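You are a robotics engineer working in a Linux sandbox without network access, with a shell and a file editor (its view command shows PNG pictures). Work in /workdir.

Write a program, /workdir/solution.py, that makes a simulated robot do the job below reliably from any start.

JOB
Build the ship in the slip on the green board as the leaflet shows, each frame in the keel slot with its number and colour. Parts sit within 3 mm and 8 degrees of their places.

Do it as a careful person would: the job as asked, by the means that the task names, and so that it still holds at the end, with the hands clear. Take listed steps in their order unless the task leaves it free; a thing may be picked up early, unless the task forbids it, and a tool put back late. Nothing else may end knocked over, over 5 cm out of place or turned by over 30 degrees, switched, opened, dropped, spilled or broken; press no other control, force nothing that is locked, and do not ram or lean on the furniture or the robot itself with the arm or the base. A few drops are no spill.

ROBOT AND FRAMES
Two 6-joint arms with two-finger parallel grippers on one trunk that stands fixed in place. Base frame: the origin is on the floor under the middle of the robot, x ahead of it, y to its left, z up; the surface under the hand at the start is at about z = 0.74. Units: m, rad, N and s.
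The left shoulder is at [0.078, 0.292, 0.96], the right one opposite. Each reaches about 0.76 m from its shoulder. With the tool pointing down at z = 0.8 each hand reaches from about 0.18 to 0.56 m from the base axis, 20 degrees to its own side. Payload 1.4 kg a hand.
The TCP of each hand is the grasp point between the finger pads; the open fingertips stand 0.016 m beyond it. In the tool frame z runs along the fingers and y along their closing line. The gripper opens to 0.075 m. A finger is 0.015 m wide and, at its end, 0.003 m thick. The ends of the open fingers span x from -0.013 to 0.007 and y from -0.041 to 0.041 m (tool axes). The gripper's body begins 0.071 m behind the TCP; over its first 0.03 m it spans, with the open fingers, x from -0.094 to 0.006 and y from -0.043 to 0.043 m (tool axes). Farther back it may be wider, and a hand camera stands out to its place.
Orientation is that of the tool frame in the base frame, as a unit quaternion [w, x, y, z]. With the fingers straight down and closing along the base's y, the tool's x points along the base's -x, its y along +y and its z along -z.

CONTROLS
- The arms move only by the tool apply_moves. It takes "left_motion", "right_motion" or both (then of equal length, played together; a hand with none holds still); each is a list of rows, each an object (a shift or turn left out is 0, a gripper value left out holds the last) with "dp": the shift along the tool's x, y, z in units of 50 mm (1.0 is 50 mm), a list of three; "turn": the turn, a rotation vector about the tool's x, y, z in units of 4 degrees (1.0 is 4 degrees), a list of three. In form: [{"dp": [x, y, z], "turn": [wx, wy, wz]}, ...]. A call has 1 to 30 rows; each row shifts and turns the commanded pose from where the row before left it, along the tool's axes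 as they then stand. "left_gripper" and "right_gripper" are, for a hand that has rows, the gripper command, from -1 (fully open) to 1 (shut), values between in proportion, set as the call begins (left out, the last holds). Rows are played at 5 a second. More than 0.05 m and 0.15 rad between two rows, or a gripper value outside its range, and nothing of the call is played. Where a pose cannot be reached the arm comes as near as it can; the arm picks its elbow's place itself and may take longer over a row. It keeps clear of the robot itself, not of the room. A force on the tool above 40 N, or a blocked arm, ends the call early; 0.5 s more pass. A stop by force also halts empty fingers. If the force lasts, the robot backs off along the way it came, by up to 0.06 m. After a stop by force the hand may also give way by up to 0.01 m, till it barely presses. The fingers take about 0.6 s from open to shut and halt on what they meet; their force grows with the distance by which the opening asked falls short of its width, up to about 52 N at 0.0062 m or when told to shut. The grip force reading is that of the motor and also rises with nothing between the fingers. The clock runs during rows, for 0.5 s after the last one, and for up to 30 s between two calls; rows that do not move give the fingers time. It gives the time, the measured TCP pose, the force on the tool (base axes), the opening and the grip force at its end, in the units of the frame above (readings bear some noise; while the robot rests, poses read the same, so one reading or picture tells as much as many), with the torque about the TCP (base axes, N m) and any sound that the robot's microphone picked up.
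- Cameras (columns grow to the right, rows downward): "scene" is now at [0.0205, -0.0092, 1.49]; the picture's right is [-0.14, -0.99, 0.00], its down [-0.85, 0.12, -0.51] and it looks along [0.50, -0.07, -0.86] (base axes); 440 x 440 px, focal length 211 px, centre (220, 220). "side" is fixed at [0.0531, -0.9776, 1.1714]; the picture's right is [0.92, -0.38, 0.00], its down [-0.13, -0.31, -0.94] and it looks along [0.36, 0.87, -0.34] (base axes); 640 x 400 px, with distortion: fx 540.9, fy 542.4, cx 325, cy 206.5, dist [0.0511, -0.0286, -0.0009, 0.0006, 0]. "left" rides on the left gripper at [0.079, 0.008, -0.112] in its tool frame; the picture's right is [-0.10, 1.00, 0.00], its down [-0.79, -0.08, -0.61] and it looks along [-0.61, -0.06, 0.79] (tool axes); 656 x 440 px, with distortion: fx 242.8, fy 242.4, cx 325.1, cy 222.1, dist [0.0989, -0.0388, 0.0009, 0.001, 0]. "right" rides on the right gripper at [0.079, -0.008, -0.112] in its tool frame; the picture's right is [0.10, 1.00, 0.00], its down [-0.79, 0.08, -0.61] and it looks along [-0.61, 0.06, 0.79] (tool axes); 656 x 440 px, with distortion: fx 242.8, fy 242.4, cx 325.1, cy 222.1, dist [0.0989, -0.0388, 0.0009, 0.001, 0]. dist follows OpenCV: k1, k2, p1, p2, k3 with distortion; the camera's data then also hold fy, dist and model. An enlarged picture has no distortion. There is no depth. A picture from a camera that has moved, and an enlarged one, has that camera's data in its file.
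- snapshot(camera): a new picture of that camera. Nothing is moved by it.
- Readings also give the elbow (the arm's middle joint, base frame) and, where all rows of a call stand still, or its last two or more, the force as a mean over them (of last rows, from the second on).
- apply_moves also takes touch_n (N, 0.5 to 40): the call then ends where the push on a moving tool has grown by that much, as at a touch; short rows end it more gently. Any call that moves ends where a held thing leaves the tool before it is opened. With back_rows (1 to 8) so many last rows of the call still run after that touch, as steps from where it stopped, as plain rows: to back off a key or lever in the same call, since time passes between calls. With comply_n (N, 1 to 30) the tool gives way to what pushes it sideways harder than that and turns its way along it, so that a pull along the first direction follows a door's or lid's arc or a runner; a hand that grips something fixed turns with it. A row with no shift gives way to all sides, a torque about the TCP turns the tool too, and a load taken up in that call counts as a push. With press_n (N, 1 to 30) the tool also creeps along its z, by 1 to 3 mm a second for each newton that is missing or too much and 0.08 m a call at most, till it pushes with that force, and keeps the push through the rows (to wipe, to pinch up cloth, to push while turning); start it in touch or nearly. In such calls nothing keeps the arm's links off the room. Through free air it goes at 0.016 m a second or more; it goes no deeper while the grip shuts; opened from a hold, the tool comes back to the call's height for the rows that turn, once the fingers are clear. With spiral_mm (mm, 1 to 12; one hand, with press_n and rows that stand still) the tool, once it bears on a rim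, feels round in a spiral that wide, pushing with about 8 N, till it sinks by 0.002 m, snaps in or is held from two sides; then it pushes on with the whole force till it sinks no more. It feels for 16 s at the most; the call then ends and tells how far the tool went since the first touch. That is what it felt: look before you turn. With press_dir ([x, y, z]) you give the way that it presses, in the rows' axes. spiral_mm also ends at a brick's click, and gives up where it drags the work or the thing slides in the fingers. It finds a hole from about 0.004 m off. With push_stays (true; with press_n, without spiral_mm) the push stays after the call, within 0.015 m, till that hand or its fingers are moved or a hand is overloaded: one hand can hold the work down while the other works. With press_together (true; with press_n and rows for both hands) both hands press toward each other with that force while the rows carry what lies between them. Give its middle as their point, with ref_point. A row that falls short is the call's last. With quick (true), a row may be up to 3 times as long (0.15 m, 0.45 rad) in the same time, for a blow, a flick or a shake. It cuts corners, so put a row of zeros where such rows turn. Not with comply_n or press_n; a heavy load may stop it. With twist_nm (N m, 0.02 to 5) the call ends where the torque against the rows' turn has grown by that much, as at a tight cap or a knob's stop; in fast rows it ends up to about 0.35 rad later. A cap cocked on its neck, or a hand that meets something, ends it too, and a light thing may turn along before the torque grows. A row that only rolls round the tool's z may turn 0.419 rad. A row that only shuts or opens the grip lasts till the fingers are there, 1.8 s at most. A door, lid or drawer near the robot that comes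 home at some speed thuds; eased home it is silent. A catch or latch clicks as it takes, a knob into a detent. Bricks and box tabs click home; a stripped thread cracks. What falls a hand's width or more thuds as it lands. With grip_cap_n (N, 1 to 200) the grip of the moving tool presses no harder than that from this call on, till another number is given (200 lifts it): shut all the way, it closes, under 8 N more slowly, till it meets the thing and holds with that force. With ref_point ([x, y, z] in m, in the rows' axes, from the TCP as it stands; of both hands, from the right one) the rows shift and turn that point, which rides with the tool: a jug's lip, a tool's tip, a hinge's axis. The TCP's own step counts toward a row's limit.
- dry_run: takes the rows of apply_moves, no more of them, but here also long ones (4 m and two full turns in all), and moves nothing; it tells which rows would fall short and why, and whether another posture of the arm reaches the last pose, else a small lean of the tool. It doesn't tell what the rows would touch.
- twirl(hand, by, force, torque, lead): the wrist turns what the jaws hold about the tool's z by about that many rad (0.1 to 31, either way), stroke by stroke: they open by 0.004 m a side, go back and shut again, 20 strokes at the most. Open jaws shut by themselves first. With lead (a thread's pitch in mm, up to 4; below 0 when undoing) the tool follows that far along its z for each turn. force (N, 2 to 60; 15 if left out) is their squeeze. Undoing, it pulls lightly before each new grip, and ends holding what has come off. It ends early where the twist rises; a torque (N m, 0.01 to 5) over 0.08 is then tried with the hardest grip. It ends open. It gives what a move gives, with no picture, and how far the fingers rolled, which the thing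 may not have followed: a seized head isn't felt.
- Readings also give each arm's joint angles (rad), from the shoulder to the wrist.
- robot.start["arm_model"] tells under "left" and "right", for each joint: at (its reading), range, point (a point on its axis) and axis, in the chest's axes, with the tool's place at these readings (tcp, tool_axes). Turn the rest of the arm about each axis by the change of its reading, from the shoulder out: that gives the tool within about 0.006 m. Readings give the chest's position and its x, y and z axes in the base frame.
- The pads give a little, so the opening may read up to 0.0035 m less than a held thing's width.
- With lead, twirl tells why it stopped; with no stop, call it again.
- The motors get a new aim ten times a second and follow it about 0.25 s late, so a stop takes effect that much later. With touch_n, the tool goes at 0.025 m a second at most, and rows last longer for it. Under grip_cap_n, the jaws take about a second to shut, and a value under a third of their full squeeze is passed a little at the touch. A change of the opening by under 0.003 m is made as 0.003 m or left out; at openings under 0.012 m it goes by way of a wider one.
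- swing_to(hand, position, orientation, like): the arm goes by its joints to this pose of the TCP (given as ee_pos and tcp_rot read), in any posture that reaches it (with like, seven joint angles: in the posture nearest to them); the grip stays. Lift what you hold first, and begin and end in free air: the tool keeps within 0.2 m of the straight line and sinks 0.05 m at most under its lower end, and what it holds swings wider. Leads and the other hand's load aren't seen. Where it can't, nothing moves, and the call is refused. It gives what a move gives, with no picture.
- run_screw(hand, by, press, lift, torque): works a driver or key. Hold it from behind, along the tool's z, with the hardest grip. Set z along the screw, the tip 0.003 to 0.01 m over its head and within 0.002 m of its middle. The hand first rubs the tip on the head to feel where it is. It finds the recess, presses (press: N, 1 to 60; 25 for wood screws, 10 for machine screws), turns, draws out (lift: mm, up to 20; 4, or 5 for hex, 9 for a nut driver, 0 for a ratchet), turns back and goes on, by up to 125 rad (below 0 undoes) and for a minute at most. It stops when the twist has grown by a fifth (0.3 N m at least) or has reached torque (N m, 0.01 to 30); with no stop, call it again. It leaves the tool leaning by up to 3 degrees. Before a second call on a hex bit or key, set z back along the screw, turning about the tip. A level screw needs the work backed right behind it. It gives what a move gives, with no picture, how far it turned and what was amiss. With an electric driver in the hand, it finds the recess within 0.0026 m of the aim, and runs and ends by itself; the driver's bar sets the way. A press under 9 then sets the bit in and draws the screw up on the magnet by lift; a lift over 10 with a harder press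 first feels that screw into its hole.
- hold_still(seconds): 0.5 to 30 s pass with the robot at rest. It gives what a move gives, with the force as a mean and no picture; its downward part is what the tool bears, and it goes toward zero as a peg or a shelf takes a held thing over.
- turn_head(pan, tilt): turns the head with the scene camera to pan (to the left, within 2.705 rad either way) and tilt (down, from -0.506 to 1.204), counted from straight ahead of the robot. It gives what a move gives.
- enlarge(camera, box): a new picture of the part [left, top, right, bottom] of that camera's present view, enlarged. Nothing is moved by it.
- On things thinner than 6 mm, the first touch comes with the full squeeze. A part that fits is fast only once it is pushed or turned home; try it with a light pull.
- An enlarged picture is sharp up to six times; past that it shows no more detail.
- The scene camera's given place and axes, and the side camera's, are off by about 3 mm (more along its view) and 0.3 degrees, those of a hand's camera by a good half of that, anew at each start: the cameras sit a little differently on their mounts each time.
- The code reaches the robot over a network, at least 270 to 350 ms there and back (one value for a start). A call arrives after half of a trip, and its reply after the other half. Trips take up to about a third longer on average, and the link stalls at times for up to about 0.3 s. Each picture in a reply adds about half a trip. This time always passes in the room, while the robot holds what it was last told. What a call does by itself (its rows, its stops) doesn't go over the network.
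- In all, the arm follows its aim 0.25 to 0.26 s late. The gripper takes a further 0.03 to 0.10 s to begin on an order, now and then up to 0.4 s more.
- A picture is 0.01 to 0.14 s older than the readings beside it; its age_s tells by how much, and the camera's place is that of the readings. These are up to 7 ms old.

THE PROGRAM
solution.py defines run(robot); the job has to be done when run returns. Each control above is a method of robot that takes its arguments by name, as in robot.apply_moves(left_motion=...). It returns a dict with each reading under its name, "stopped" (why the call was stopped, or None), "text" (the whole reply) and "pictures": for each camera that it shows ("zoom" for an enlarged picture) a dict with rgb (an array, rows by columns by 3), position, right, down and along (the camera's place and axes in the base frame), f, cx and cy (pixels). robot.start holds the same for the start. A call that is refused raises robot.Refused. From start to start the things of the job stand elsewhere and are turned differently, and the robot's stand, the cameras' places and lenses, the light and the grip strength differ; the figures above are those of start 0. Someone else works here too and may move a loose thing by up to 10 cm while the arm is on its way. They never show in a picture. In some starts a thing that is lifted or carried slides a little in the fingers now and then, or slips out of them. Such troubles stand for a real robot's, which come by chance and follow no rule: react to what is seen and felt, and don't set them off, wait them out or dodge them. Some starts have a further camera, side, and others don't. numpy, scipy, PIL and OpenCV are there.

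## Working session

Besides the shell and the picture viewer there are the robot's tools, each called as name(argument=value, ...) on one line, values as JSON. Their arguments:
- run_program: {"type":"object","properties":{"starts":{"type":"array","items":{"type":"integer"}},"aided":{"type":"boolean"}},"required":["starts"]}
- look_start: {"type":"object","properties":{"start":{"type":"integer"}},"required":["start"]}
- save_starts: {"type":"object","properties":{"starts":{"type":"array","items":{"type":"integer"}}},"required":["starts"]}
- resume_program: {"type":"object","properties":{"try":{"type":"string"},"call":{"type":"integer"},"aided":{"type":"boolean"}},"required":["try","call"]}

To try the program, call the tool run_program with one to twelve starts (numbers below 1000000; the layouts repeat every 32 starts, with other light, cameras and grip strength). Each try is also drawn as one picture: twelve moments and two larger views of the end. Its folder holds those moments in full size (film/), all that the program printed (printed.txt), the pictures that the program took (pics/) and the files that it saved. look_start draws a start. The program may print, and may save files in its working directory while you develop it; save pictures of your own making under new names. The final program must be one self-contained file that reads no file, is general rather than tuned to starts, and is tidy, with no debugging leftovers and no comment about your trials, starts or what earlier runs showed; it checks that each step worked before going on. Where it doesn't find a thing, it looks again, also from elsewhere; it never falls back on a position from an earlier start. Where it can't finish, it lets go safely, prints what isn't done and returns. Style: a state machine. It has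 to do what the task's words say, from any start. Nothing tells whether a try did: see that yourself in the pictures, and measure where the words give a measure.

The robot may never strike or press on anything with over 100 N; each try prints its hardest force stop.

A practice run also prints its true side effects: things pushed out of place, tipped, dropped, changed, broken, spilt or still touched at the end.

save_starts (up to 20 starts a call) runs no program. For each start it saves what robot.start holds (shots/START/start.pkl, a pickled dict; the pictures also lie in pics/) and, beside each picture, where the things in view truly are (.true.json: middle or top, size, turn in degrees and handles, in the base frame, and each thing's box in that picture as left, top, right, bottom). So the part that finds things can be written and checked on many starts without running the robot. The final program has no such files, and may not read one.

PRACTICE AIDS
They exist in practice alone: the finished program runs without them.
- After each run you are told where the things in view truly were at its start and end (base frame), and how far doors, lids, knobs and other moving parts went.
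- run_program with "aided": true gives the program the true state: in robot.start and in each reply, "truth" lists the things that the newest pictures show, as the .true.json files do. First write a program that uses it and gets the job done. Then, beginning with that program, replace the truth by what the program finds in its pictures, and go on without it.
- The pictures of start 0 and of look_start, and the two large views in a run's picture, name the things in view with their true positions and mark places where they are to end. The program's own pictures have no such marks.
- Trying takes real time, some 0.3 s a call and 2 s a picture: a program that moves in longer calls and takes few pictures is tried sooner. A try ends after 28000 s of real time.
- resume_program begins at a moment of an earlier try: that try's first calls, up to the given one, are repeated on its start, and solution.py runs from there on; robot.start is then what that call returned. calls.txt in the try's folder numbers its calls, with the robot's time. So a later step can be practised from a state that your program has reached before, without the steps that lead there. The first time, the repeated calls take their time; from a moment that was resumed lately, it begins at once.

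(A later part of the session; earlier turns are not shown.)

```bash
cd /workdir; cat src/10_base.py src/20_shape.py src/30_kit.py
```

```text
import copy
import itertools
from collections import namedtuple

import cv2
import numpy as np
from numpy.linalg import inv, norm
from scipy.spatial.transform import Rotation

MM = 0.001
DEG = np.pi / 180
HANDS = ("left", "right")
RNG = np.random.default_rng(0)


class Trouble(Exception):
    """A step that did not work out and may be tried again."""


# ----------------------------------------------------------------------------- geometry
# Poses are 4 x 4 matrices. Most of these helpers also take stacks of their arguments.

def skew(v):
    return np.cross(np.eye(3), np.asarray(v, float)[..., None, :])


def rot(vector):
    k, angle = skew(vector), norm(vector, axis=-1)[..., None, None]
    return np.eye(3) + np.sinc(angle / np.pi) * k + 0.5 * np.sinc(angle / (2 * np.pi)) ** 2 * k @ k


def rot_vector(matrix):
    return Rotation.from_matrix(matrix).as_rotvec()


def pose(place=(0, 0, 0), turn=np.eye(3)):
    out = np.zeros(np.broadcast_shapes(np.shape(place)[:-1], turn.shape[:-2]) + (4, 4))
    out[..., :3, :3], out[..., :3, 3], out[..., 3, 3] = turn, place, 1
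    return out


def flat_pose(x, y, z, yaw=0.0):
    return pose((x, y, z), rot((0, 0, yaw)))


def apply(T, points):
    shift = T[:3, 3] if T.ndim == 2 else T[..., None, :3, 3]
    return np.asarray(points) @ np.swapaxes(T[..., :3, :3], -1, -2) + shift


def shifted(T, shift):
    return pose(shift) @ T


def raised(T, height):
    return shifted(T, np.multiply.outer(height, (0, 0, 1)))


def turned_about(point, vector):
    return pose(point, rot(vector)) @ pose(-np.asarray(point))


def moving_ends(ends, shifts):
    """The motion that shifts two points by about so much each."""
    span = ends[..., 1, :] - ends[..., 0, :]
    turn = np.cross(span, shifts[1] - shifts[0]) / (np.sum(span ** 2, -1, keepdims=True) + 1e-9)
    return shifted(turned_about(ends[..., 0, :], turn), shifts[0])


def twist_pose(twist):
    return pose(twist[..., :3], rot(twist[..., 3:]))


def pose_twist(T):
    return np.concatenate([T[..., :3, 3], rot_vector(T[..., :3, :3])], -1)


def pose_gap(A, B):
    """Distance and angle between two poses."""
    twist = pose_twist(inv(A) @ B)
    return norm(twist[..., :3], axis=-1), norm(twist[..., 3:], axis=-1)


def blend(A, B, shares):
    return A @ twist_pose(np.multiply.outer(shares, pose_twist(inv(A) @ B)))


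def square_up(matrix):
    u, _, vt = np.linalg.svd(matrix)
    return u @ vt


def unit(v):
    return v / (norm(v, axis=-1, keepdims=True) + 1e-12)


def yaw_of(T):
    return np.arctan2(T[1, 0], T[0, 0])


def tilt_of(T):
    return np.arccos(np.clip(T[2, 2], -1, 1))


def tool_turn(yaw, lean):
    """Tool axes for fingers that point down, lean forward by `lean`, and are then turned by `yaw`."""
    return rot((0, 0, yaw)) @ rot((0, -lean, 0)) @ np.diag([-1.0, 1.0, -1.0])


def thinned(points, spacing):
    return points[np.unique(np.rint(points / spacing), axis=0, return_index=True)[1]]



# ----------------------------------------------------------------------------- shapes

class Shape:
    """A coloured polygon model, given in mm, with the edges that a picture can show."""

    def __init__(self, shiny=False):
        self.shiny = shiny                  # it mirrors what is around it, so its colours tell little
        self.loops, self.normals, self.colours = [], [], []
        self.edge_rows = []
        self.lines = np.zeros((0, 2, 3))

    def face(self, loops, normal, colour):
        self.loops.append([np.asarray(loop, float) * MM for loop in loops])
        self.normals.append(unit(np.asarray(normal, float)))
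        self.colours.append(colour)

    def edge(self, a, b, normal_a, normal_b, painted=False):
        """A blunt edge between faces of one colour shows only where it is the outline."""
        blunt = not painted and np.dot(unit(normal_a), unit(normal_b)) > 0.85
        self.edge_rows.append(np.r_[a * MM, b * MM, normal_a, normal_b, blunt])

    def prism(self, outline, axis, low, high, colour, holes=()):
        """An outline with holes, in the other two axes, drawn out along `axis`."""
        across = [k for k in range(3) if k != axis]
        along = np.eye(3)[axis]
        rings = []
        for index, ring in enumerate([outline, *holes]):
            ring = np.asarray(ring, float)
            nxt = np.roll(ring, -1, 0)
            if (np.sum(ring[:, 0] * nxt[:, 1] - ring[:, 1] * nxt[:, 0]) > 0) != (index == 0):
                ring = ring[::-1]
            step = unit(np.roll(ring, -1, 0) - ring)
            points, normals = np.zeros((2, len(ring), 3))
            points[:, across] = ring
            normals[:, across] = np.c_[step[:, 1], -step[:, 0]]
            rings.append(points)
            for k, normal in enumerate(normals):
                a, b = points[k], points[(k + 1) % len(ring)]
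                quad = [a + low * along, b + low * along, b + high * along, a + high * along]
                self.face([quad], normal, colour)
                self.edge(quad[0], quad[1], normal, -along)
                self.edge(quad[3], quad[2], normal, along)
                self.edge(quad[0], quad[3], normal, normals[k - 1])
        self.face([ring + low * along for ring in rings], -along, colour)
        self.face([ring + high * along for ring in rings], along, colour)
        return self

    def box(self, xs, ys, zs, colour):
        return self.prism(list(zip(np.take(xs, [0, 1, 1, 0]), np.take(ys, [0, 0, 1, 1]))), 2, *zs, colour)

    def loft(self, rings, colour):
        """A body through a row of convex rings that have equally many corners."""
        rings = np.asarray(rings, float)
        centres = rings.mean(1)
        ahead = np.roll(rings, -1, 1)
        normals = unit(np.cross(ahead[1:] - rings[:-1], rings[1:] - ahead[:-1]))
        normals *= np.sign(np.sum(normals * (rings[:-1] - centres[:-1, None]), 2, keepdims=True))
        caps = unit(centres[[0, -1]] - centres[[1, -2]]) * (0, 0, 1)
        for ring, cap in zip(rings[[0, -1]], caps):
            self.face([ring], cap, colour)
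        for j, k in np.ndindex(normals.shape[:2]):
            self.face([[rings[j, k], ahead[j, k], ahead[j + 1, k], rings[j + 1, k]]], normals[j, k], colour)
            self.edge(rings[j, k], rings[j + 1, k], normals[j, k], normals[j, k - 1])
            self.edge(rings[j, k], ahead[j, k], normals[j, k], normals[j - 1, k] if j else caps[0])
        return self

    def lathe(self, profile, colours, centre=(0, 0), sides=24):
        """An upright round body; the (radius, height) profile runs outward, up, and inward."""
        profile = np.asarray(profile, float)
        if not isinstance(colours, list):
            colours = [colours] * (len(profile) - 1)
        angles = np.arange(sides + 1) * 2 * np.pi / sides
        middles = angles[:-1] + np.pi / sides
        rings = [np.c_[centre[0] + r * np.cos(angles), centre[1] + r * np.sin(angles), np.full(sides + 1, z)]
                 for r, z in profile]
        normals = [np.c_[dz * np.cos(middles), dz * np.sin(middles), np.full(sides, -dr)]
                   for dr, dz in unit(np.diff(profile, axis=0))]
        for j, colour in enumerate(colours):
            low, high, normal = rings[j], rings[j + 1], normals[j]
            level = profile[j, 1] == profile[j + 1, 1]
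            if level:
                self.face([rings[i][:-1] for i in (j, j + 1) if profile[i, 0] > 0], normal[0], colour)
            for k in range(sides):
                if not level:
                    self.face([[low[k], low[k + 1], high[k + 1], high[k]]], normal[k], colour)
                    self.edge(low[k], high[k], normal[k], normal[k - 1])
                if profile[j, 0] > 0:
                    self.edge(low[k], low[k + 1], normal[k], normals[j - 1][k], colour != colours[j - 1])
        return self

    def done(self):
        self.points = np.vstack([loop for face in self.loops for loop in face])
        sizes = [[len(loop) for loop in face] for face in self.loops]
        self.first = np.cumsum([0] + [sum(size) for size in sizes])
        self.cuts = [np.cumsum(size)[:-1] for size in sizes]
        self.normals = np.array(self.normals)
        self.colours = np.array(self.colours, float)
        self.edges = np.array(self.edge_rows)
        self.low, self.high = self.points.min(0), self.points.max(0)
        self.corners = np.array(list(itertools.product(*zip(self.low, self.high))))
        self.middle = (self.low + self.high) / 2
        return self

    def surface(self, spacing):
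        """Points spread evenly over the faces, and the face of each."""
        points, faces = [], []
        for index, (loops, normal) in enumerate(zip(self.loops, self.normals)):
            along = unit(loops[0][1] - loops[0][0])
            axes = np.array([along, np.cross(normal, along)])
            flat = [((loop - loops[0][0]) @ axes.T / spacing).astype(np.float32) for loop in loops]
            ranges = [np.arange(low + RNG.random(), high) for low, high in zip(flat[0].min(0), flat[0].max(0))]
            for spot in itertools.product(*ranges):
                if sum(cv2.pointPolygonTest(ring, spot, False) > 0 for ring in flat) % 2:
                    points.append(loops[0][0] + spacing * np.array(spot) @ axes)
                    faces.append(index)
        return np.array(points), np.array(faces)

    def skin(self, spacing):
        """Points on the edges and faces, for telling whether the shape would touch something."""
        beads = [np.linspace(edge[:3], edge[3:6], 2 + int(norm(edge[3:6] - edge[:3]) / spacing)) for edge in self.edges]
        return thinned(np.vstack(beads + [self.surface(1.5 * spacing)[0]]), 0.7 * spacing)


class Node:
    """A pose in the base frame, or one that rides on a parent node."""

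    def __init__(self, local, parent=None):
        self.local, self.parent = local, parent

    @property
    def pose(self):
        return self.local if self.parent is None else self.parent.pose @ self.local

    def hang_on(self, parent):
        self.put(self.pose, parent)

    def put(self, T, parent):
        self.local, self.parent = T if parent is None else inv(parent.pose) @ T, parent

    def rides_on(self, node):
        return self is node or (self.parent is not None and self.parent.rides_on(node))


class Body(Node):
    def __init__(self, shape, local, parent=None):
        super().__init__(local, parent)
        self.shape = shape

# ----------------------------------------------------------------------------- the kit
# Sizes are in mm. Every part has the axes that it has in the finished ship: x across it,
# y towards the stern, z up. The board's origin lies on its top, under the middle of the slip.

GREEN, BENCH, RUBBER, STEEL = (68, 122, 92), (200, 165, 112), (58, 58, 60), (75, 75, 75)
PLY, BLOCK, BEECH = (214, 186, 140), (190, 160, 115), (196, 146, 98)
PLANK, WALNUT, SPAR = (168, 130, 86), (122, 88, 68), (165, 115, 72)
ROOF, WHITE, HOOP = (135, 100, 78), (215, 215, 210), (45, 40, 35)
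BRASS, DULL_BRASS, UNKNOWN = (215, 175, 55), (135, 120, 25), (0, 0, 0)
BANDS = {1: (185, 50, 50), 2: (235, 125, 45), 3: (240, 205, 65), 4: (70, 160, 75), 5: (55, 150, 160),
         6: (55, 85, 175), 7: (125, 68, 160), 8: (232, 140, 185), 9: (55, 55, 58)}
FRAME_WIDTH = {1: 58, 2: 71, 3: 80, 4: 86, 5: 90, 6: 83, 7: 75, 8: 64, 9: 46}
FRAME_FULLNESS = {1: 0, 2: 0.15, 3: 0.42, 4: 0.68, 5: 1, 6: 0.91, 7: 0.66, 8: 0.43, 9: 0.35}
BOARD_X, BOARD_Y, BOARD_THICK, GRID = (-205, 125), (-430, 430), 5, 20
RACKS = [(-100, 262 + 46 * k) for k in range(4)] + [(40, 216 + 46 * k) for k in range(5)]
KEEL_STAND, KEEL_BLOCKS = (-140, 5), [(-140, -77.5), (-140, 87.5)]
MAST_STANDS = [(15, -192), (85, -192)]
GROOVE_FLOOR, KEEL_TOP, DECK_LEVEL, DECK_TOP = 14, 61.3, 61.8, 4


def rectangle(half_x, half_y, y=0):
    return [(-half_x, y - half_y), (half_x, y - half_y), (half_x, y + half_y), (-half_x, y + half_y)]


def mirrored(half):
    return half + [(-a, b) for a, b in half[::-1]]


def slot_y(number):
    return 150 - 30 * number


def board_shape():
    shape = Shape().box(BOARD_X, BOARD_Y, (-BOARD_THICK, 0), GREEN)
    dot = 860 / 1024                                    # the grid is printed on a raster this fine
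    ys = (np.floor((np.arange(-400, 401, GRID) + 430) / dot) + 0.5) * dot - 430
    shape.lines = MM * np.array([[(x, -400, 0), (x, 400, 0)] for x in range(-190, 111, GRID)] +
                                [[(-190, y, 0), (110, y, 0)] for y in ys])
    return shape.done()


def bench_shape():
    """The bench's top, with a patch of no known colour where the leaflet stands."""
    shape = Shape().box((-235, 500), (-1000, 1000), (-40, -BOARD_THICK), BENCH)
    return shape.box((140, 500), (-280, 280), (-BOARD_THICK, 0.5 - BOARD_THICK), UNKNOWN).done()


def slip_shape():
    shape = Shape().prism(rectangle(41.4, 149.5), 2, 0, 5, RUBBER).prism(rectangle(40, 148), 2, 5, 13.1, BEECH)
    return shape.prism(rectangle(11.5, 138.9), 2, 13.1, 27.7, BEECH, [rectangle(2.65, 130.4)]).done()


def stands_shape():
    shape = Shape()
    for sides in (np.array([2.9, 7.9]), np.array([-7.9, -2.9])):
        for x, y in RACKS:
            shape.box((x - 22, x + 22), y + sides, (0, 10), BLOCK)
        for x, y in KEEL_BLOCKS:
            shape.box(x + sides, (y - 17.5, y + 17.5), (0, 10), BLOCK)
    for centre in MAST_STANDS:
        shape.prism(np.add(rectangle(9.5, 9.5), centre), 2, 0, 10, PLY, [np.add(rectangle(4.5, 4.5), centre)])
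    return shape.done()


def keel_shape():
    top = KEEL_TOP
    cuts = [(slot_y(n), [(4, top), (2.8, top - 2), (2.8, 37.8)]) for n in BANDS]
    cuts += [(y, [(4.8, top), (4.8, 68.2), (3.7, 70.2)]) for y in (135, 15, -15, -135)]
    outline = [(-130, 2), (-128.5, 0), (128.5, 0), (130, 2), (130, 13), (134, 36.5), (154, 45.5), (160, top)]
    for y, half in sorted(cuts, reverse=True):
        outline += [(y + a, z) for a, z in mirrored(half)]
    outline += [(-160, top), (-160, 68), (-191, 76), (-191, 71.5), (-165, 64), (-156, 42), (-145, 24), (-130, 15)]
    shape = Shape().prism(outline, 0, -2.5, 2.5, PLY)
    for n, colour in BANDS.items():
        shape.box((-2.6, 2.6), (slot_y(n) - 5, slot_y(n) + 5), (26.7, 37.7), colour)
    return shape.done()


def frame_shape(number):
    w, fullness = FRAME_WIDTH[number] / 2, FRAME_FULLNESS[number]
    lean = np.array([(0.427 * w, 1.48), (0.688 * w, 8.99), (0.859 * w, 18.13), (0.964 * w, 28.1), (w, 38.2)])
    full = np.array([(0.601 * w, 1.34), (0.794 * w, 6.23), (0.911 * w, 14.63), (0.978 * w, 25.64), (w, 37.8)])
    half = [(2.75, 22.3), (2.75, 2), (3.9, 0), *(lean + fullness * (full - lean)),
            (w, 56), (w - 2.7, 56), (w - 3.4, 54), (w - 3.4, 46)]
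    shape = Shape().prism(mirrored(half), 1, -2.52, 2.52, PLY)
    return shape.box((-13, 13), (-2.62, 2.62), (40.1, 46.2), BANDS[number]).done()


def deck_shape(side, holes, hatch_y, hatch_half, socket_y, rings):
    shape = Shape().prism(mirrored(side), 2, 0, DECK_TOP, PLANK, [rectangle(2.76, 5.3, y) for y in holes])
    shape.prism(rectangle(18.45, hatch_half + 3.05, hatch_y), 2, DECK_TOP, 12.9, WALNUT,
                [rectangle(15.4, hatch_half, hatch_y)])
    for centre, inner, outer, top in [((0, socket_y), 4.25, 7.46, 19.9)] + rings:
        shape.lathe([(outer, DECK_TOP), (outer, top), (inner, top), (inner, DECK_TOP)], WALNUT, centre)
    return shape.done()


def fore_deck_shape():
    side = [(39, 74), (35.4, 45), (31.5, 15), (26, -15), (17, -45), (5.7, -76.5)]
    return deck_shape(side, (60, -60), 29, 15.4, -7, [((0, -37), 8.95, 10.9, 8.9)])


def aft_deck_shape():
    side = [(16.7, 78.5), (23.8, 41), (29.6, 11), (34, -19), (37.1, -49), (39, -78)]
    return deck_shape(side, (56, -64), 7, 23.4, -39, [((x, -53), 6.9, 8.85, 8.9) for x in (-25, 25)])


def block(levels):
    """Rings for a lofted block, from rows of its half width, half length and height."""
    return [[(x, y, z) for x, y in rectangle(half_x, half_y)] for half_x, half_y, z in levels]


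def house_shape():
    shape = Shape().loft(block([(14.1, 22, 0), (15.1, 23, 1), (15.1, 23, 26)]), WHITE)
    return shape.loft(block([(16.1, 24, 26), (17.1, 25, 27), (17.1, 25, 28), (16.1, 24, 29)]), ROOF).done()


def grating_shape():
    shape = Shape().loft(block([(14.1, 14.1, 0), (15.1, 15.1, 1), (15.1, 15.1, 20.9)]), WALNUT)
    for centre in itertools.product((-9, -3, 3, 9), repeat=2):
        shape.prism(np.add(rectangle(1.85, 1.85), centre), 2, 20.9, 21, HOOP)
    return shape.done()


def cask_shape():
    lower = [(0, 0), (5.68, 0), (6.22, 1), (6.7, 5.05), (6.8, 6.25)]
    profile = lower + [(7.23, 10)] + [(r, 20 - z) for r, z in lower[::-1]]
    return Shape().lathe(profile, [SPAR] * 3 + [HOOP, SPAR, SPAR, HOOP, SPAR, SPAR, BEECH]).done()


def capstan_shape():
    profile = [(0, 0), (7.4, 0), (8.33, 1), (8.33, 5.7), (6.74, 9), (6.16, 14.9), (8.57, 17), (8.57, 19.85), (0, 22)]
    return Shape(shiny=True).lathe(profile, [DULL_BRASS] * 7 + [BRASS]).done()


def mast_shape():
    profile = [(0, 0), (2.94, 0), (3.87, 1.5), (4, 95.4), (9.08, 98.8), (9.08, 100.8), (2.69, 100.8), (2.11, 137.8),
               (2.77, 139.2), (1.96, 141), (0, 141)]
    return Shape().lathe(profile, [SPAR] * 3 + [WALNUT] * 3 + [SPAR] * 4).done()


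def finger_shape(side):
    """A finger in the tool's axes, with the hand shut; it lies on the `side` (1 or -1) of the closing line."""
    sections = [(15.8, -4.5, 6, 0, 1.4), (13.5, -7, 6.5, 0, 2.05), (-2, -17, 6.5, 0, 4.8), (-11.5, -25, 6.5, 0, 6.45),
                (-20, -33, 6.5, 1, 10), (-40, -62, 6.5, 2.3, 18.4), (-48, -90, 6.5, 2.8, 22), (-62, -90, 6.5, 3, 26)]
    rings = [[(x, side * y, z) for x, y in ((x0, y0), (x1, y0), (x1, y1), (x0, y1))] for z, x0, x1, y0, y1 in sections]
    return Shape().loft(rings, STEEL).done()


def palm_shape():
    """The gripper behind its fingers, with the camera on its rod, in the tool's axes."""
    shape = Shape().box((-94, 6), (-48, 48), (-86, -62), STEEL).box((-96, -72), (-14, 14), (-108, -86), STEEL)
    shape.lathe([(0, -195), (30, -195), (30, -86), (0, -86)], STEEL, (-44, 0), 10)
    return shape.box((-15, 68), (-10, 10), (-126, -118), STEEL).box((66, 100), (-21, 21), (-138, -104), STEEL).done()


def shelf_shape():
    """The beam that carries the robot's arms, in the base frame."""
    return Shape().box((-140, 164), (-437, 437), (818, 860), RUBBER).done()


# How each kind of part is handled, in mm and degrees.
#   spots    points in the part where the pads may close on it
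#   widths   the part's width between the pads, for each direction of the tool in which it may be taken
#   lean     the tool's best lean, and how far from it the part is still handled well
#   turns    how many turns about its z leave the part looking the same
#   ends     the y of the two ends that have to find their way in, or 0 for a short part
#   gates    heights of the leading and the trailing end over the seat, from clear of it to home
#   caught   the height under which the seat guides the part by itself
#   play     shifts and turns by which it can move in its seat
#   falls    turns about x and y that lay it on a side, each with its width along that axis where it is then taken
#   catches  points at which the fingertips can take it when it lies on a side
#   stands   where on the board it is kept, if it has a stand
Kind = namedtuple("Kind", "spots widths lean turns ends gates caught play falls catches stands", defaults=[{}, (), ()])
ALL_ROUND, HOME = dict.fromkeys(range(0, 360, 15), 15), (-2, -2)
KEEL = Kind([(0, y, 49) for y in (0, -15, 15, -45, 45)], {90: 5, 270: 5}, (5, 20), 1, (-128, 128),
            [(19, 32), (6, 19), (3, 5), HOME], 8, (0.2, 0.4, 0.2, 0.05, 1, 0.05),
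            {(0, 90): 9.6, (0, -90): 9.6}, [(0, y, z) for z in (67.5, 69.5, 71.5) for y in (-15, 15)], [KEEL_STAND])
DECK_WAY = [(12.5, 21), (3.5, 12.5), (1.5, 3), HOME], 6, (0.3, 0.4, 0.3, 0.1, 1, 0.2)
AFT_DECK = Kind([(0, -39, 16.5)], ALL_ROUND, (10, 13), 1, (-64, 56), *DECK_WAY)
FORE_DECK = Kind([(0, -7, 16.5)], ALL_ROUND, (10, 13), 1, (-60, 60), *DECK_WAY)
BOX_WAY = [(12.5, 12.5), (3.5, 3.5), HOME], 6, (0.3, 0.3, 0.3, 0.3, 0.3, 1)
HOUSE = Kind([(0, 0, 23)], {0: 50, 90: 34}, (10, 20), 2, (0, 0), *BOX_WAY, {(86, 0): 34, (0, 86): 50}, [(0, 0, 20)])
GRATING = Kind([(0, 0, 20)], {0: 30}, (5, 20), 4, (0, 0), *BOX_WAY, {(90, 0): 30}, [(0, 0, 16)])
PEG_WAY = [(8.5, 8.5), (0, 0), HOME], 2.5, (0.4, 0.4, 0.3, 1, 1, 0)
CASK = Kind([(0, 0, 16.5)], {0: 14}, (10, 20), 24, (0, 0), *PEG_WAY, {(90, 0): 14}, [(0, 0, z) for z in (11, 13, 15)])
CAPSTAN = Kind([(0, 0, 17)], {0: 17}, (10, 20), 24, (0, 0), *PEG_WAY, {(90, 0): 17}, [(0, 0, 17)])
MAST = Kind([(0, 0, 116)], {0: 5}, (10, 20), 24, (0, 0), [(19.5, 19.5), (10.5, 10.5), HOME], 11, (0.3, 0.3, 0.3, 1, 1, 0),
            {(87.2, 0): 5}, [(0, 0, 114)], MAST_STANDS)
LEANS, LOW_LEANS = np.arange(-42, 61, 7), (-32, -26, -12, 0, 15, 30, 34, 37, 40, 43, 48)
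PAD = np.array([-1, 0, 9]) * MM                          # the middle of the pads, in the tool's axes
FINGERTIP = finger_shape(1).points * (1, 0, 1)


def frame_kind(number):
    w = FRAME_WIDTH[number] / 2
    spots = [(side * x, 0, 40) for x in (14, 17, 20, 23) for side in (-1, 1) if x < w - 4]
    horns = [(side * (w - 1.7), 0, z) for z in (52.5, 54.5, 56.5) for side in (-1, 1)]
    return Kind(spots, {0: 5, 180: 5}, (25, 20), 1, (0, 0), [(50, 50), (34, 34), (17, 17), HOME], 16,
                (0.3, 0.3, 0.3, 1, 1, 3), {(90, 0): 3.4, (-90, 0): 3.4}, horns, RACKS)


class Part(Body):
    """A part of the kit. It is to end at `seat` on its `host`."""

    def __init__(self, name, kind, shape, host, seat):
        super().__init__(shape, pose())
        self.name, self.kind, self.host = name, kind, host
        self.seat = pose(np.array(seat) * MM)
        self.seated, self.failures = False, 0
        self.astray = False                 # it was dropped or moved, and may lie anyhow on top of other things
        self.merit = 0                      # how well the pictures bear out where it is thought to be
        self.unsearched = []                # areas of the board where a hand's camera is still to look for it
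        self.tried = []                     # poses of the tool in which it has been reached for
        self.skin = shape.skin(0.006)
        self.surface, self.faces = shape.surface(norm(shape.high - shape.low) / 28)
        self.round, self.long, self.is_frame = kind.turns > 4, any(kind.ends), kind.stands is RACKS
        self.stubby = self.round and not kind.stands
        self.size = norm((shape.high - shape.low)[:2])
        self.falls = np.array([(0, 0, 0)] + [(*fall, 0) for fall in kind.falls]) * DEG
        self.rests = self.resting(self.falls)
        self.spins = pose(turn=rot(np.outer(np.arange(kind.turns) * 2 * np.pi / kind.turns, (0, 0, 1))))
        grips, self.widths, self.dislikes, self.grip_rests = map(np.array, zip(*self.standing_grips(), *self.low_grips()))
        self.grips = self.spins[:, None] @ grips        # for each grip, all the twins that the part's symmetry gives

    def resting(self, turns):
        """Poses on a level floor, for the part turned by so much."""
        tipped, shape = rot(turns), self.shape
        lowest = (shape.points @ tipped[:, 2].T).min(0)
        return pose(-(tipped @ shape.middle) * (1, 1, 0) - np.outer(lowest, (0, 0, 1)), tipped)

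    def standing_grips(self):
        """Yields the grips for the upright part: the tool's pose, the width, how bad it is, and the rest it is for."""
        spots, (best, span) = np.array(self.kind.spots) * MM, self.kind.lean
        for spot, (yaw, width), lean in itertools.product(spots, self.kind.widths.items(), LEANS):
            dislike = ((lean - best) / span) ** 2 + 3 * (lean > 52) + norm(spot - spots[0]) / 0.03
            yield pose(spot, tool_turn(yaw * DEG, lean * DEG)) @ pose(-PAD), width * MM, dislike, 0

    def low_grips(self):
        """The same for the part on a side: the fingers close along the axis of its fall, with their tips low."""
        catches = np.reshape(self.kind.catches, (-1, 3)) * MM
        for rest, (fall, width) in enumerate(self.kind.falls.items(), 1):
            yaws = np.arctan2(fall[1], fall[0]) + np.array([-0.5, 0.5]) * np.pi
            for catch, yaw, lean, lift in itertools.product(catches, yaws, LOW_LEANS, (0, 0.0015)):
                turn = tool_turn(yaw, lean * DEG)
                tips = FINGERTIP @ turn.T
                tip = np.r_[tips[tips[:, 2] < tips[:, 2].min() + 0.0005, :2].mean(0), tips[:, 2].min()]
                x, y, z = apply(self.rests[rest], catch)
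                grip = inv(self.rests[rest]) @ pose((x, y, max(z - 0.006, 0.0013) + lift) - tip, turn)
                yield grip, width * MM, 5 + 1500 * (catch[2] - catches[0, 2]) + 4500 * lift, rest

    @property
    def found(self):
        return bool(self.merit > 0)

    @property
    def middle(self):
        return apply(self.pose, self.shape.middle)

    @property
    def rest(self):
        """Which of its rests the part is nearest to; 0 is upright."""
        return np.argmax((self.rests[:, None] @ self.spins)[..., 2, :3].dot(self.pose[2, :3]).max(1))

    def twin(self, T, like):
        """Of the poses in which the part looks as it does at T, the one that is turned most like another."""
        yaw, step = yaw_of(inv(T) @ like), 2 * np.pi / self.kind.turns
        return T @ flat_pose(0, 0, 0, yaw if self.round else step * np.rint(yaw / step))

    def leeway(self, shift, turn, pivot, axes=np.eye(3)):
        """Like the plain leeway, but without the spin of a round part, which no picture shows."""
        return leeway(shift, turn, pivot, axes) * np.r_[1, 1, 1, 1, 1, not self.round][:, None]

    def slippage(self, scale):
        """How the held part may have moved between the pads.

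        A frame that is held by its faces shows only its edge, which tells little: it is just let sink and swivel.
        """
        hand = inv(self.local)
        shift, turn = np.array([0.6, 0.25, 0.6]) * MM * scale, np.array([0.4, 1 + self.long, 0.6]) * DEG * scale
        if self.is_frame and abs(hand[1, 1]) > 0.9:
            shift, turn = shift * 0.7 / scale, turn / (scale ** 0.7, 1, scale ** 0.7)
        sinking = np.r_[0.0005 * (scale - 1) * self.pose[2, :3], 0, 0, 0]
        return np.c_[self.leeway(shift, turn, apply(hand, PAD), hand[:3, :3]), sinking]

    def play(self):
        play = np.array(self.kind.play)
        return leeway(play[:3] * MM, play[3:] * DEG)

    def ends(self, grips):
        """The leading and the trailing end for each grip: the end on the camera's side leads."""
        ends = np.outer(self.kind.ends, (0, MM, 0))
        return np.where(grips[..., 1:2, :1] < 0, ends, ends[::-1])


def kit(slip):
    """All parts, in the leaflet's order."""
    keel = Part("keel", KEEL, keel_shape(), slip, (0, 0, GROOVE_FLOOR))
    frames = [Part(f"frame {n}", frame_kind(n), frame_shape(n), keel, (0, slot_y(n), 15.7)) for n in BANDS]
    aft = Part("aft deck", AFT_DECK, aft_deck_shape(), keel, (0, 79, DECK_LEVEL))
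    fore = Part("fore deck", FORE_DECK, fore_deck_shape(), keel, (0, -75, DECK_LEVEL))
    return [keel, *frames, aft, fore,
            Part("deckhouse", HOUSE, house_shape(), aft, (0, 7, DECK_TOP)),
            Part("grating", GRATING, grating_shape(), fore, (0, 29, DECK_TOP)),
            Part("far cask", CASK, cask_shape(), aft, (25, -53, DECK_TOP)),
            Part("near cask", CASK, cask_shape(), aft, (-25, -53, DECK_TOP)),
            Part("capstan", CAPSTAN, capstan_shape(), fore, (0, -37, DECK_TOP)),
            Part("aft mast", MAST, mast_shape(), aft, (0, -39, DECK_TOP)),
            Part("fore mast", MAST, mast_shape(), fore, (0, -7, DECK_TOP))]
```

```bash
cd /workdir; cat src/50_arm.py src/55_room.py
```

```text
# ----------------------------------------------------------------------------- arms

def reading_pose(reply, hand):
    w, x, y, z = reply[hand + "_tcp_rot"]
    return pose(reply[hand + "_ee_pos"], Rotation.from_quat([x, y, z, w]).as_matrix())


class Linkage:
    """One arm's joints, and how its true pose differs from what the motors read.

    The difference is learnt from the pictures: an offset for each joint, a shift of the whole arm,
    a twist of the tool, and the sag of three joints.
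    """
    JOINTS = [0, 1, 3, 4, 5, 6]
    LEAST_BEND = 0.4                        # keeps the elbow from straightening out
    DOUBT = np.r_[np.array([1, 1.5, 1.5, 4, 3, 4]) * DEG, [0.03] * 3, [0.003] * 3, [0.4 * DEG] * 3, 0.02, 0.04, 0.06]
    SCATTER = np.diag(np.r_[[0.001] * 3, [0.25 * DEG] * 3] ** 2)

    def __init__(self, start, hand):
        model = start["arm_model"][hand]
        chest = pose(start["chest position"], square_up(np.array(start["chest axes"]).T))
        self.zero = np.array(model["at"])[self.JOINTS]
        self.low, self.high = np.array(model["range"])[self.JOINTS].T
        self.low[2] = max(self.low[2], self.LEAST_BEND)
        self.points = apply(chest, np.array(model["point"])[self.JOINTS])
        self.axes = unit(np.array(model["axis"])[self.JOINTS]) @ chest[:3, :3].T
        self.tool = chest @ pose(model["tcp"], square_up(np.array(model["tool_axes"]).T))
        self.cross = skew(self.axes)
        self.error, self.doubt = np.zeros(len(self.DOUBT)), np.diag(self.DOUBT ** 2)
        self.learn(self.zero, self.tool, np.diag([0.009 ** 2] * 3 + [1.0] * 3))

    def chain(self, q):
        """The tool's pose, and each joint's axis and a point on it."""
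        angle = (q - self.zero)[..., None, None]
        turns = np.eye(3) + np.sin(angle) * self.cross + (1 - np.cos(angle)) * (self.cross @ self.cross)
        links = pose(self.points - (turns @ self.points[..., None])[..., 0], turns)
        frames = np.stack(list(itertools.accumulate(np.moveaxis(links, -3, 0), np.matmul)), -3)
        axes = (frames[..., :3, :3] @ self.axes[..., None])[..., 0]
        points = (frames[..., :3, :3] @ self.points[..., None])[..., 0] + frames[..., :3, 3]
        return frames[..., 5, :, :] @ self.tool, axes, points

    def read_pose(self, q):
        return self.chain(q)[0]

    def true_chain(self, q, error):
        T, axes, points = self.chain(q)
        levers = (points[..., 5:, :] + T[..., None, :3, 3]) / 2 - points[..., 1:4, :]
        bent = q + error[..., :6]
        bent[..., 1:4] += error[..., 15:] * np.cross(axes[..., 1:4, :], levers)[..., 2]
        T, axes, points = self.chain(bent)
        return shifted(T, error[..., 6:9]) @ twist_pose(error[..., 9:15]), axes, points + error[..., None, 6:9]

    def true_pose(self, q):
        return self.true_chain(q, self.error)[0]

    def sensitivity(self, q):
        nudged = self.true_chain(q, self.error + 1e-5 * np.eye(len(self.error)))[0]
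        return pose_twist(inv(self.true_pose(q)) @ nudged).T / 1e-5

    def pose_doubt(self, q):
        slope = self.sensitivity(q)
        return slope @ self.doubt @ slope.T + self.SCATTER

    def learn(self, q, seen, covariance):
        slope = self.sensitivity(q)
        gain = self.doubt @ slope.T @ inv(slope @ self.doubt @ slope.T + covariance + self.SCATTER)
        self.error = self.error + gain @ pose_twist(inv(self.true_pose(q)) @ seen)
        self.doubt = self.doubt - gain @ slope @ self.doubt + np.diag((0.004 * self.DOUBT) ** 2)

    def seeds(self, goals):
        """Postures to start from, with the elbow up and the wrist unflipped."""
        way = goals[:, :3, 3] - 0.15 * goals[:, :3, 2] - 0.044 * goals[:, :3, 0] - self.points[0]
        q = np.tile([0, 0.4, 1.6, 0.9, np.pi / 2, 0], (len(goals), 1))
        q[:, 0] = np.arctan2(way[:, 1], way[:, 0]) * self.axes[0, 2]
        twist = inv(self.read_pose(q)) @ goals
        roll = np.arctan2(twist[:, 1, 0] - twist[:, 0, 1], twist[:, 0, 0] + twist[:, 1, 1])
        q[:, 5] = np.clip(roll * (self.axes[5] @ self.tool[:3, 2]), self.low[5], self.high[5])
        return q

    def solve(self, goals, seeds=None, true=True):
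        """For a stack of tool poses, the joint readings that come nearest, and which of them get there."""
        q = self.seeds(goals) if seeds is None else np.array(np.broadcast_to(seeds, (len(goals), 6)))
        weight, size, active = np.array([1, 1, 1, 0.2, 0.2, 0.2]), np.full(len(q), np.inf), np.arange(len(q))
        for step in range(30):
            T, axes, points = self.true_chain(q[active], self.error) if true else self.chain(q[active])
            miss = weight * np.c_[(goals[active] - T)[:, :3, 3], rot_vector((goals[active] @ inv(T))[:, :3, :3])]
            last, size[active] = size[active], norm(miss, axis=1)
            going = (size[active] > 2e-5) & ((step < 6) | (size[active] < 0.95 * last))
            active, miss = active[going], miss[going]
            if not len(active):
                break
            slope = np.concatenate([np.cross(axes, T[:, None, :3, 3] - points), axes], 2)[going] * weight
            damping = (1e-5 + 0.1 * size[active, None, None] ** 2) * np.eye(6)
            change = np.linalg.solve(slope @ slope.swapaxes(1, 2) + damping, slope @ miss[..., None])[..., 0]
            change /= np.maximum(1, 2 * np.abs(change).max(1, keepdims=True))
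            q[active] = np.clip(q[active] + change, self.low, self.high)
        return q, size < 2e-4


class Arm:
    """One arm with its hand and camera: where it is, and the calls that move it."""
    FULL_OPENING = 0.075
    ROW_UNITS = np.repeat([0.05, 4 * DEG], 3)
    ROW_GRAIN = np.repeat([0.0001, 0.01 * DEG], 3)          # the robot plays rows in whole multiples of these
    WIND_UP = np.array([1, 0, 0, 0, 1, 1]) * 0.6 * DEG      # takes up the slack in the joints that bear no weight
    CREEP = 0.0015                          # the length of a row in slow moves

    def __init__(self, robot, hand):
        self.robot, self.hand, self.side = robot, hand, 1 if hand == "left" else -1
        self.linkage = Linkage(robot.start, hand)
        self.tool = Node(pose())
        mount = inv(reading_pose(robot.start, hand)) @ camera_pose(robot.start["pictures"][hand])
        self.camera = Node(mount, self.tool)
        self.fingers = [Body(finger_shape(side), pose(), self.tool) for side in (1, -1)]
        self.finger_skins = [np.vstack([fine[fine[:, 2] > -0.01], finger.shape.skin(0.008)])
                             for finger in self.fingers for fine in [finger.shape.skin(0.003)]]
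        self.palm_skin = palm_shape().skin(0.013)
        self.drift = pose()                 # what the last picture showed beyond the linkage's model
        self.fresh = True                   # no picture has been taken since the last long move
        self.lag = np.zeros(6)              # how far the soft joints trail the command as the hand comes down
        self.command = None
        self.parked = self.calibrated = False
        self.read(robot.start)

    def read(self, reply):
        seed = np.array(reply[self.hand + "_joint angles"])[Linkage.JOINTS]
        self.q = self.linkage.solve(reading_pose(reply, self.hand)[None], seed, true=False)[0][0]
        self.width = reply[self.hand + "_grip_width"]
        self.tool.local = self.linkage.true_pose(self.q) @ self.drift
        for finger, side in zip(self.fingers, (1, -1)):
            finger.local = pose((0, side * self.width / 2, 0))

    def doubt(self):
        """The leeway of the tool's pose before a picture is fitted."""
        if self.fresh:
            return 1.3 * np.linalg.cholesky(self.linkage.pose_doubt(self.q))
        return leeway(0.0008, 0.25 * DEG)

    def trust(self, covariance):
        """Takes over the tool's pose as a picture has just shown it."""
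        if self.fresh:
            self.linkage.learn(self.q, self.tool.local, covariance)
        self.drift, self.fresh = inv(self.linkage.true_pose(self.q)) @ self.tool.local, False

    def park_pose(self):
        return pose((0.14, self.side * 0.6, 0.99), tool_turn(self.side * 75 * DEG, 15 * DEG))

    def skin(self, width):
        spread = [skin + (0, side * width / 2, 0) for skin, side in zip(self.finger_skins, (1, -1))]
        return np.vstack(spread + [self.palm_skin])

    def view(self, points=None):
        return zoomed(self.robot, self.hand, self.camera, points, 0.3)

    def swing(self, T):
        """Goes to a pose by the robot's own means, after which its command is known exactly."""
        x, y, z, w = Rotation.from_matrix(T[:3, :3]).as_quat()
        reply = self.robot.swing_to(hand=self.hand, position=T[:3, 3].tolist(), orientation=[w, x, y, z])
        self.command, self.drift, self.fresh = T, pose(), True
        self.read(reply)

    def play(self, joints, opening=None):
        """One row for each of the postures; with an opening, the fingers are set as the rows begin."""
        self.parked = False
        for first in range(0, len(joints), 30):
            rows, command = [], self.command
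            for T in self.linkage.read_pose(joints[first:first + 30]):
                step = np.rint(pose_twist(inv(command) @ T) / self.ROW_GRAIN) * self.ROW_GRAIN
                command = command @ twist_pose(step)
                shift, turn = (step / self.ROW_UNITS).reshape(2, 3).tolist()
                rows.append({"dp": shift, "turn": turn})
            call = {self.hand + "_motion": rows}
            if opening is not None:
                call[self.hand + "_gripper"] = float(1 - 2 * min(opening / self.FULL_OPENING, 1))
            reply = self.robot.apply_moves(**call)
            self.command = command
            self.read(reply)
            if reply["stopped"]:
                self.command = reading_pose(reply, self.hand)
                raise Trouble(f"the {self.hand} arm was stopped: {reply['stopped']}")

    def aim(self):
        return self.linkage.solve(self.command[None], self.q, true=False)[0][0]

    def follow(self, postures, pace=1.0, opening=None):
        """Goes through postures that lie close together, starting and ending gently."""
        postures = np.vstack([self.aim(), postures])
        poses = self.linkage.read_pose(postures)
        shift, turn = pose_gap(poses[:-1], poses[1:])
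        way = np.r_[0, np.cumsum(np.maximum(shift / 0.042, turn / 0.12) + 1e-9)] / pace
        speeds = np.ones(int(way[-1]) + 3)
        speeds[[0, -2, -1]] = 0.45, 0.55, 0.2
        marks = np.cumsum(speeds) / speeds.sum() * way[-1]
        self.play(np.stack([np.interp(marks, way, joint) for joint in postures.T], 1), opening)

    def aimed_pose(self):
        return self.linkage.true_pose(self.aim() - self.lag) @ self.drift

    def line(self, start, end, step):
        """Commands for a straight move in steps of about that length, which ends gently."""
        shift, turn = pose_gap(start, end)
        speeds = np.r_[np.ones(1 + int(max(shift, 0.2 * turn) / step)), 0.5]
        poses = blend(start, end, np.cumsum(speeds) / speeds.sum())
        return self.linkage.solve(poses @ inv(self.drift), self.q)[0] + self.lag

    def glide(self, T, step):
        self.play(self.line(self.aimed_pose(), T, step))

    def eased(self):
        """Commands that take off the load with which the hand leans on whatever it touches."""
        return self.line(self.aimed_pose(), self.tool.pose, self.CREEP)

    def lift(self, height):
        self.play(np.vstack([self.eased(), self.line(self.tool.pose, raised(self.tool.pose, height), 0.008)]))

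    def descend(self, top, T):
        """Comes slowly down from one pose to another, always in the same way, so that the joints trail alike."""
        start = self.tool.pose
        rise = top[2, 3] - start[2, 3]
        corner = raised(start, rise) if rise > 0 else raised(top, -rise)
        up = np.vstack([self.eased(), self.line(start, corner, 0.006), self.line(corner, top, 0.006)])
        down = self.line(top, T, self.CREEP)
        wound = np.r_[np.linspace(0, 1, len(up)) ** 3, np.maximum(1 - np.arange(1, len(down) + 1) / min(len(down), 8), 0)]
        self.play(np.vstack([up, down]) + wound[:, None] * self.WIND_UP)

    def lower(self, T):
        """Comes down to a pose in free air, and learns how far the joints trail."""
        self.descend(raised(T, 0.012), T)
        trail = self.aim() - self.q - self.lag
        if np.abs(trail).max() < 1.5 * DEG:
            self.lag += 0.3 * trail

    def travel(self, path, pace, opening=None):
        """A long move, after which nothing that the last picture showed holds any more."""
        self.drift, self.fresh = pose(), True
        self.follow(path[1:] + self.lag, pace, opening)

    def inward(self):
        """The level direction from the tool to the shoulder. An upward force bends the arm the other way."""
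        return unit((self.linkage.points[0] - self.tool.pose[:3, 3]) * (1, 1, 0))

    def set_fingers(self, opening):
        self.play(np.tile(self.aim(), (4, 1)), opening)


# ----------------------------------------------------------------------------- room to move

class Relief:
    """The height of everything on the bench, grown by a row of margins, and the robot's own beam."""
    MARGINS = np.array([0, 1, 2, 3, 5, 8, 12, 18])
    CORNER, SIZE = np.array([-0.1, -0.9]), (950, 1700)      # the cells are 1 mm wide; heights are in 0.1 mm

    def __init__(self, board, bodies):
        x, y = np.ogrid[:self.SIZE[0], :self.SIZE[1]]
        x, y = x + (self.CORNER[0] - board[0, 3]) / MM, y + (self.CORNER[1] - board[1, 3]) / MM
        leaflet = np.minimum(1.6 * (x - 150), 270) * (x > 162) * (np.abs(y) < 260)
        clutter = 50.0 * ((y < -590) | (y > 495))
        heights = (10 * (np.maximum(leaflet, clutter) + board[2, 3] / MM - BOARD_THICK)).astype(np.int16)
        tops = []
        for body in bodies:
            T, shape = body.pose, body.shape
            for k in np.flatnonzero(shape.normals @ T[2, :3] > 0.15):
                points = apply(T, shape.points[shape.first[k]:shape.first[k + 1]])
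                loops = np.split((points[:, :2] - self.CORNER) / MM, shape.cuts[k])
                tops.append((10 * points[:, 2].max() / MM, loops))
        drawn = np.zeros(self.SIZE, np.int16)
        for height, loops in sorted(tops, key=lambda top: top[0]):
            cv2.fillPoly(drawn, [np.rint(8 * loop[:, ::-1]).astype(np.int32) for loop in loops], height, shift=3)
        layers = [np.maximum(heights, drawn)]
        for grow in np.diff(self.MARGINS).tolist():
            disc = cv2.getStructuringElement(cv2.MORPH_ELLIPSE, (2 * grow + 1, 2 * grow + 1))
            layers.append(cv2.dilate(layers[-1], disc) + 10 * grow)
        self.layers = cv2.merge(layers).reshape(-1, len(layers))

    def under(self, points):
        cell = np.clip(np.rint((points[..., :2] - self.CORNER) / MM).astype(int), 0, np.array(self.SIZE) - 1)
        return cell[..., 0] * self.SIZE[1] + cell[..., 1]

    def clearance(self, points):
        """For each set of points, the largest of the margins that it keeps, or -1, in mm."""
        over = (10 / MM * points[..., 2:]).astype(np.int16) > self.layers[self.under(points)]
        return np.r_[-1, self.MARGINS][over.all(-2).sum(-1)]

    def settled(self, part, poses, count):
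        """Lets the part down from each pose and tips it until its middle is lowest, judged by so many points."""
        skin, middle = RNG.permutation(part.skin)[:count], part.surface.mean(0, keepdims=True)
        for first in (0.01, 0.003):
            points, centres = apply(poses, skin), apply(poses, middle)
            sunk = self.layers[self.under(points), 0] * (MM / 10) - points[..., 2]
            arms = (points - centres)[..., :2]
            gain = inv(3 * arms.swapaxes(1, 2) @ arms / len(skin) + 0.02 ** 2 * np.eye(2))
            slope = np.zeros((len(poses), 2, 1))
            for soft in np.geomspace(first, first / 20, 8):
                left = sunk - (arms @ slope)[..., 0]
                share = np.exp((left - left.max(1, keepdims=True)) / soft)
                slope += soft * gain @ arms.swapaxes(1, 2) @ (share / share.sum(1, keepdims=True))[..., None]
            turn = np.c_[slope[:, 1], -slope[:, 0], np.zeros(len(poses))]
            poses = raised(turned_about(centres[:, 0], turn) @ poses, (sunk - (arms @ slope)[..., 0]).max(1))
        return poses


SHELF = shelf_shape()


def robot_gap(points, joints):
    """For each set of points, how far it keeps from the beam and from the arm's own upper links, in mm."""
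    beam = norm(np.maximum(np.maximum(SHELF.low - points, points - SHELF.high), 0), axis=-1)
    shoulder, upper = joints[..., 1:2, :], joints[..., 2:3, :] - joints[..., 1:2, :]
    share = np.clip(np.sum((points - shoulder) * upper, -1) / np.sum(upper ** 2, -1), -0.3, 1)
    link = norm(points - shoulder - share[..., None] * upper, axis=-1) - 0.045
    return np.minimum(beam, link).min(-1) / MM


def link_points(joints):
    """Points on the underside of the forearm and the wrist."""
    centres = np.stack([(joints[:, 2] + joints[:, 3]) / 2, joints[:, 3], joints[:, 4]], 1)
    ring = 0.04 * np.array([(1, 0, -0.5), (-1, 0, -0.5), (0, 1, -0.5), (0, -1, -0.5), (0, 0, -1)])
    return (centres[:, :, None] + ring).reshape(len(joints), -1, 3)


def room_at(arm, q, skin, relief):
    """For each posture, the clearance from the things on the bench and from the robot itself."""
    T, _, joints = arm.linkage.true_chain(q, arm.linkage.error)
    points = apply(T, skin)
    return relief.clearance(np.concatenate([points, link_points(joints)], 1)), robot_gap(points, joints)


def strain(linkage, q):
    """How awkward each posture is: near full stretch, near a joint's stop, or with two wrist axes nearly in line."""
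    joints = linkage.chain(q)[2]
    stretch = norm(joints[:, 3] - joints[:, 1], axis=1)
    spare = np.minimum(q - linkage.low, linkage.high - q).min(1)
    excess = [(stretch - 0.46) / 0.03, (stretch - 0.502) / 0.004, (0.25 - spare) / 0.1, (0.8 - np.sin(q[:, 4])) / 0.1]
    return np.where((stretch > 0.513) | (spare < 0.06), np.inf, np.sum(np.maximum(excess, 0) ** 2, 0))


def find_path(arm, goal, skin, relief):
    """Postures from the present one to `goal` that keep clear: straight, or lifted and bowed aside."""
    linkage, ends = arm.linkage, np.array([arm.q, goal])
    poses = linkage.true_pose(ends)
    tops = np.r_[np.arange(poses[:, 2, 3].min(), 1.06, 0.015), RNG.uniform(poses[:, 2, 3].min(), 1.06, 150)]
    shifts = RNG.normal(0, 0.05, (len(tops), 2, 3)) * (np.arange(len(tops)) >= len(tops) - 150)[:, None, None]
    shifts[..., 2] = np.maximum(tops[:, None] - poses[:, 2, 3], 0)
    vias = linkage.solve(shifted(poses, shifts).reshape(-1, 4, 4), np.tile(ends, (len(tops), 1)))[0].reshape(-1, 2, 6)
    routes = np.concatenate([np.tile(ends[:1], (len(tops), 1, 1)), vias, np.tile(ends[1:], (len(tops), 1, 1))], 1)
    lengths = 0.5 * np.abs(np.diff(routes, axis=1)).max(2)
    end_room = room_at(arm, ends, skin, relief)
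    for margin, robot_margin in ((18, 30), (12, 20), (5, 10)):
        for index in np.argsort(lengths.sum(1) + norm(shifts[..., :2], axis=2).sum(1)):
            way = np.r_[0, np.cumsum(lengths[index] + 1e-9)]
            marks = np.linspace(0, way[-1], 3 + int(way[-1] / 0.012))
            path = np.stack([np.interp(marks, way, joint) for joint in routes[index].T], 1)
            slack = np.maximum(np.c_[marks, way[-1] - marks] - 0.02, 0) * 150 - 2
            needs = [np.minimum((room + slack).min(1), most) for room, most in zip(end_room, (margin, robot_margin))]
            if all((room >= need[sample]).all() for sample in (slice(2, None, 5), slice(None))
                   for room, need in zip(room_at(arm, path[sample], skin, relief), needs)):
                return path
    raise Trouble(f"there is no clear way for the {arm.hand} arm")
```

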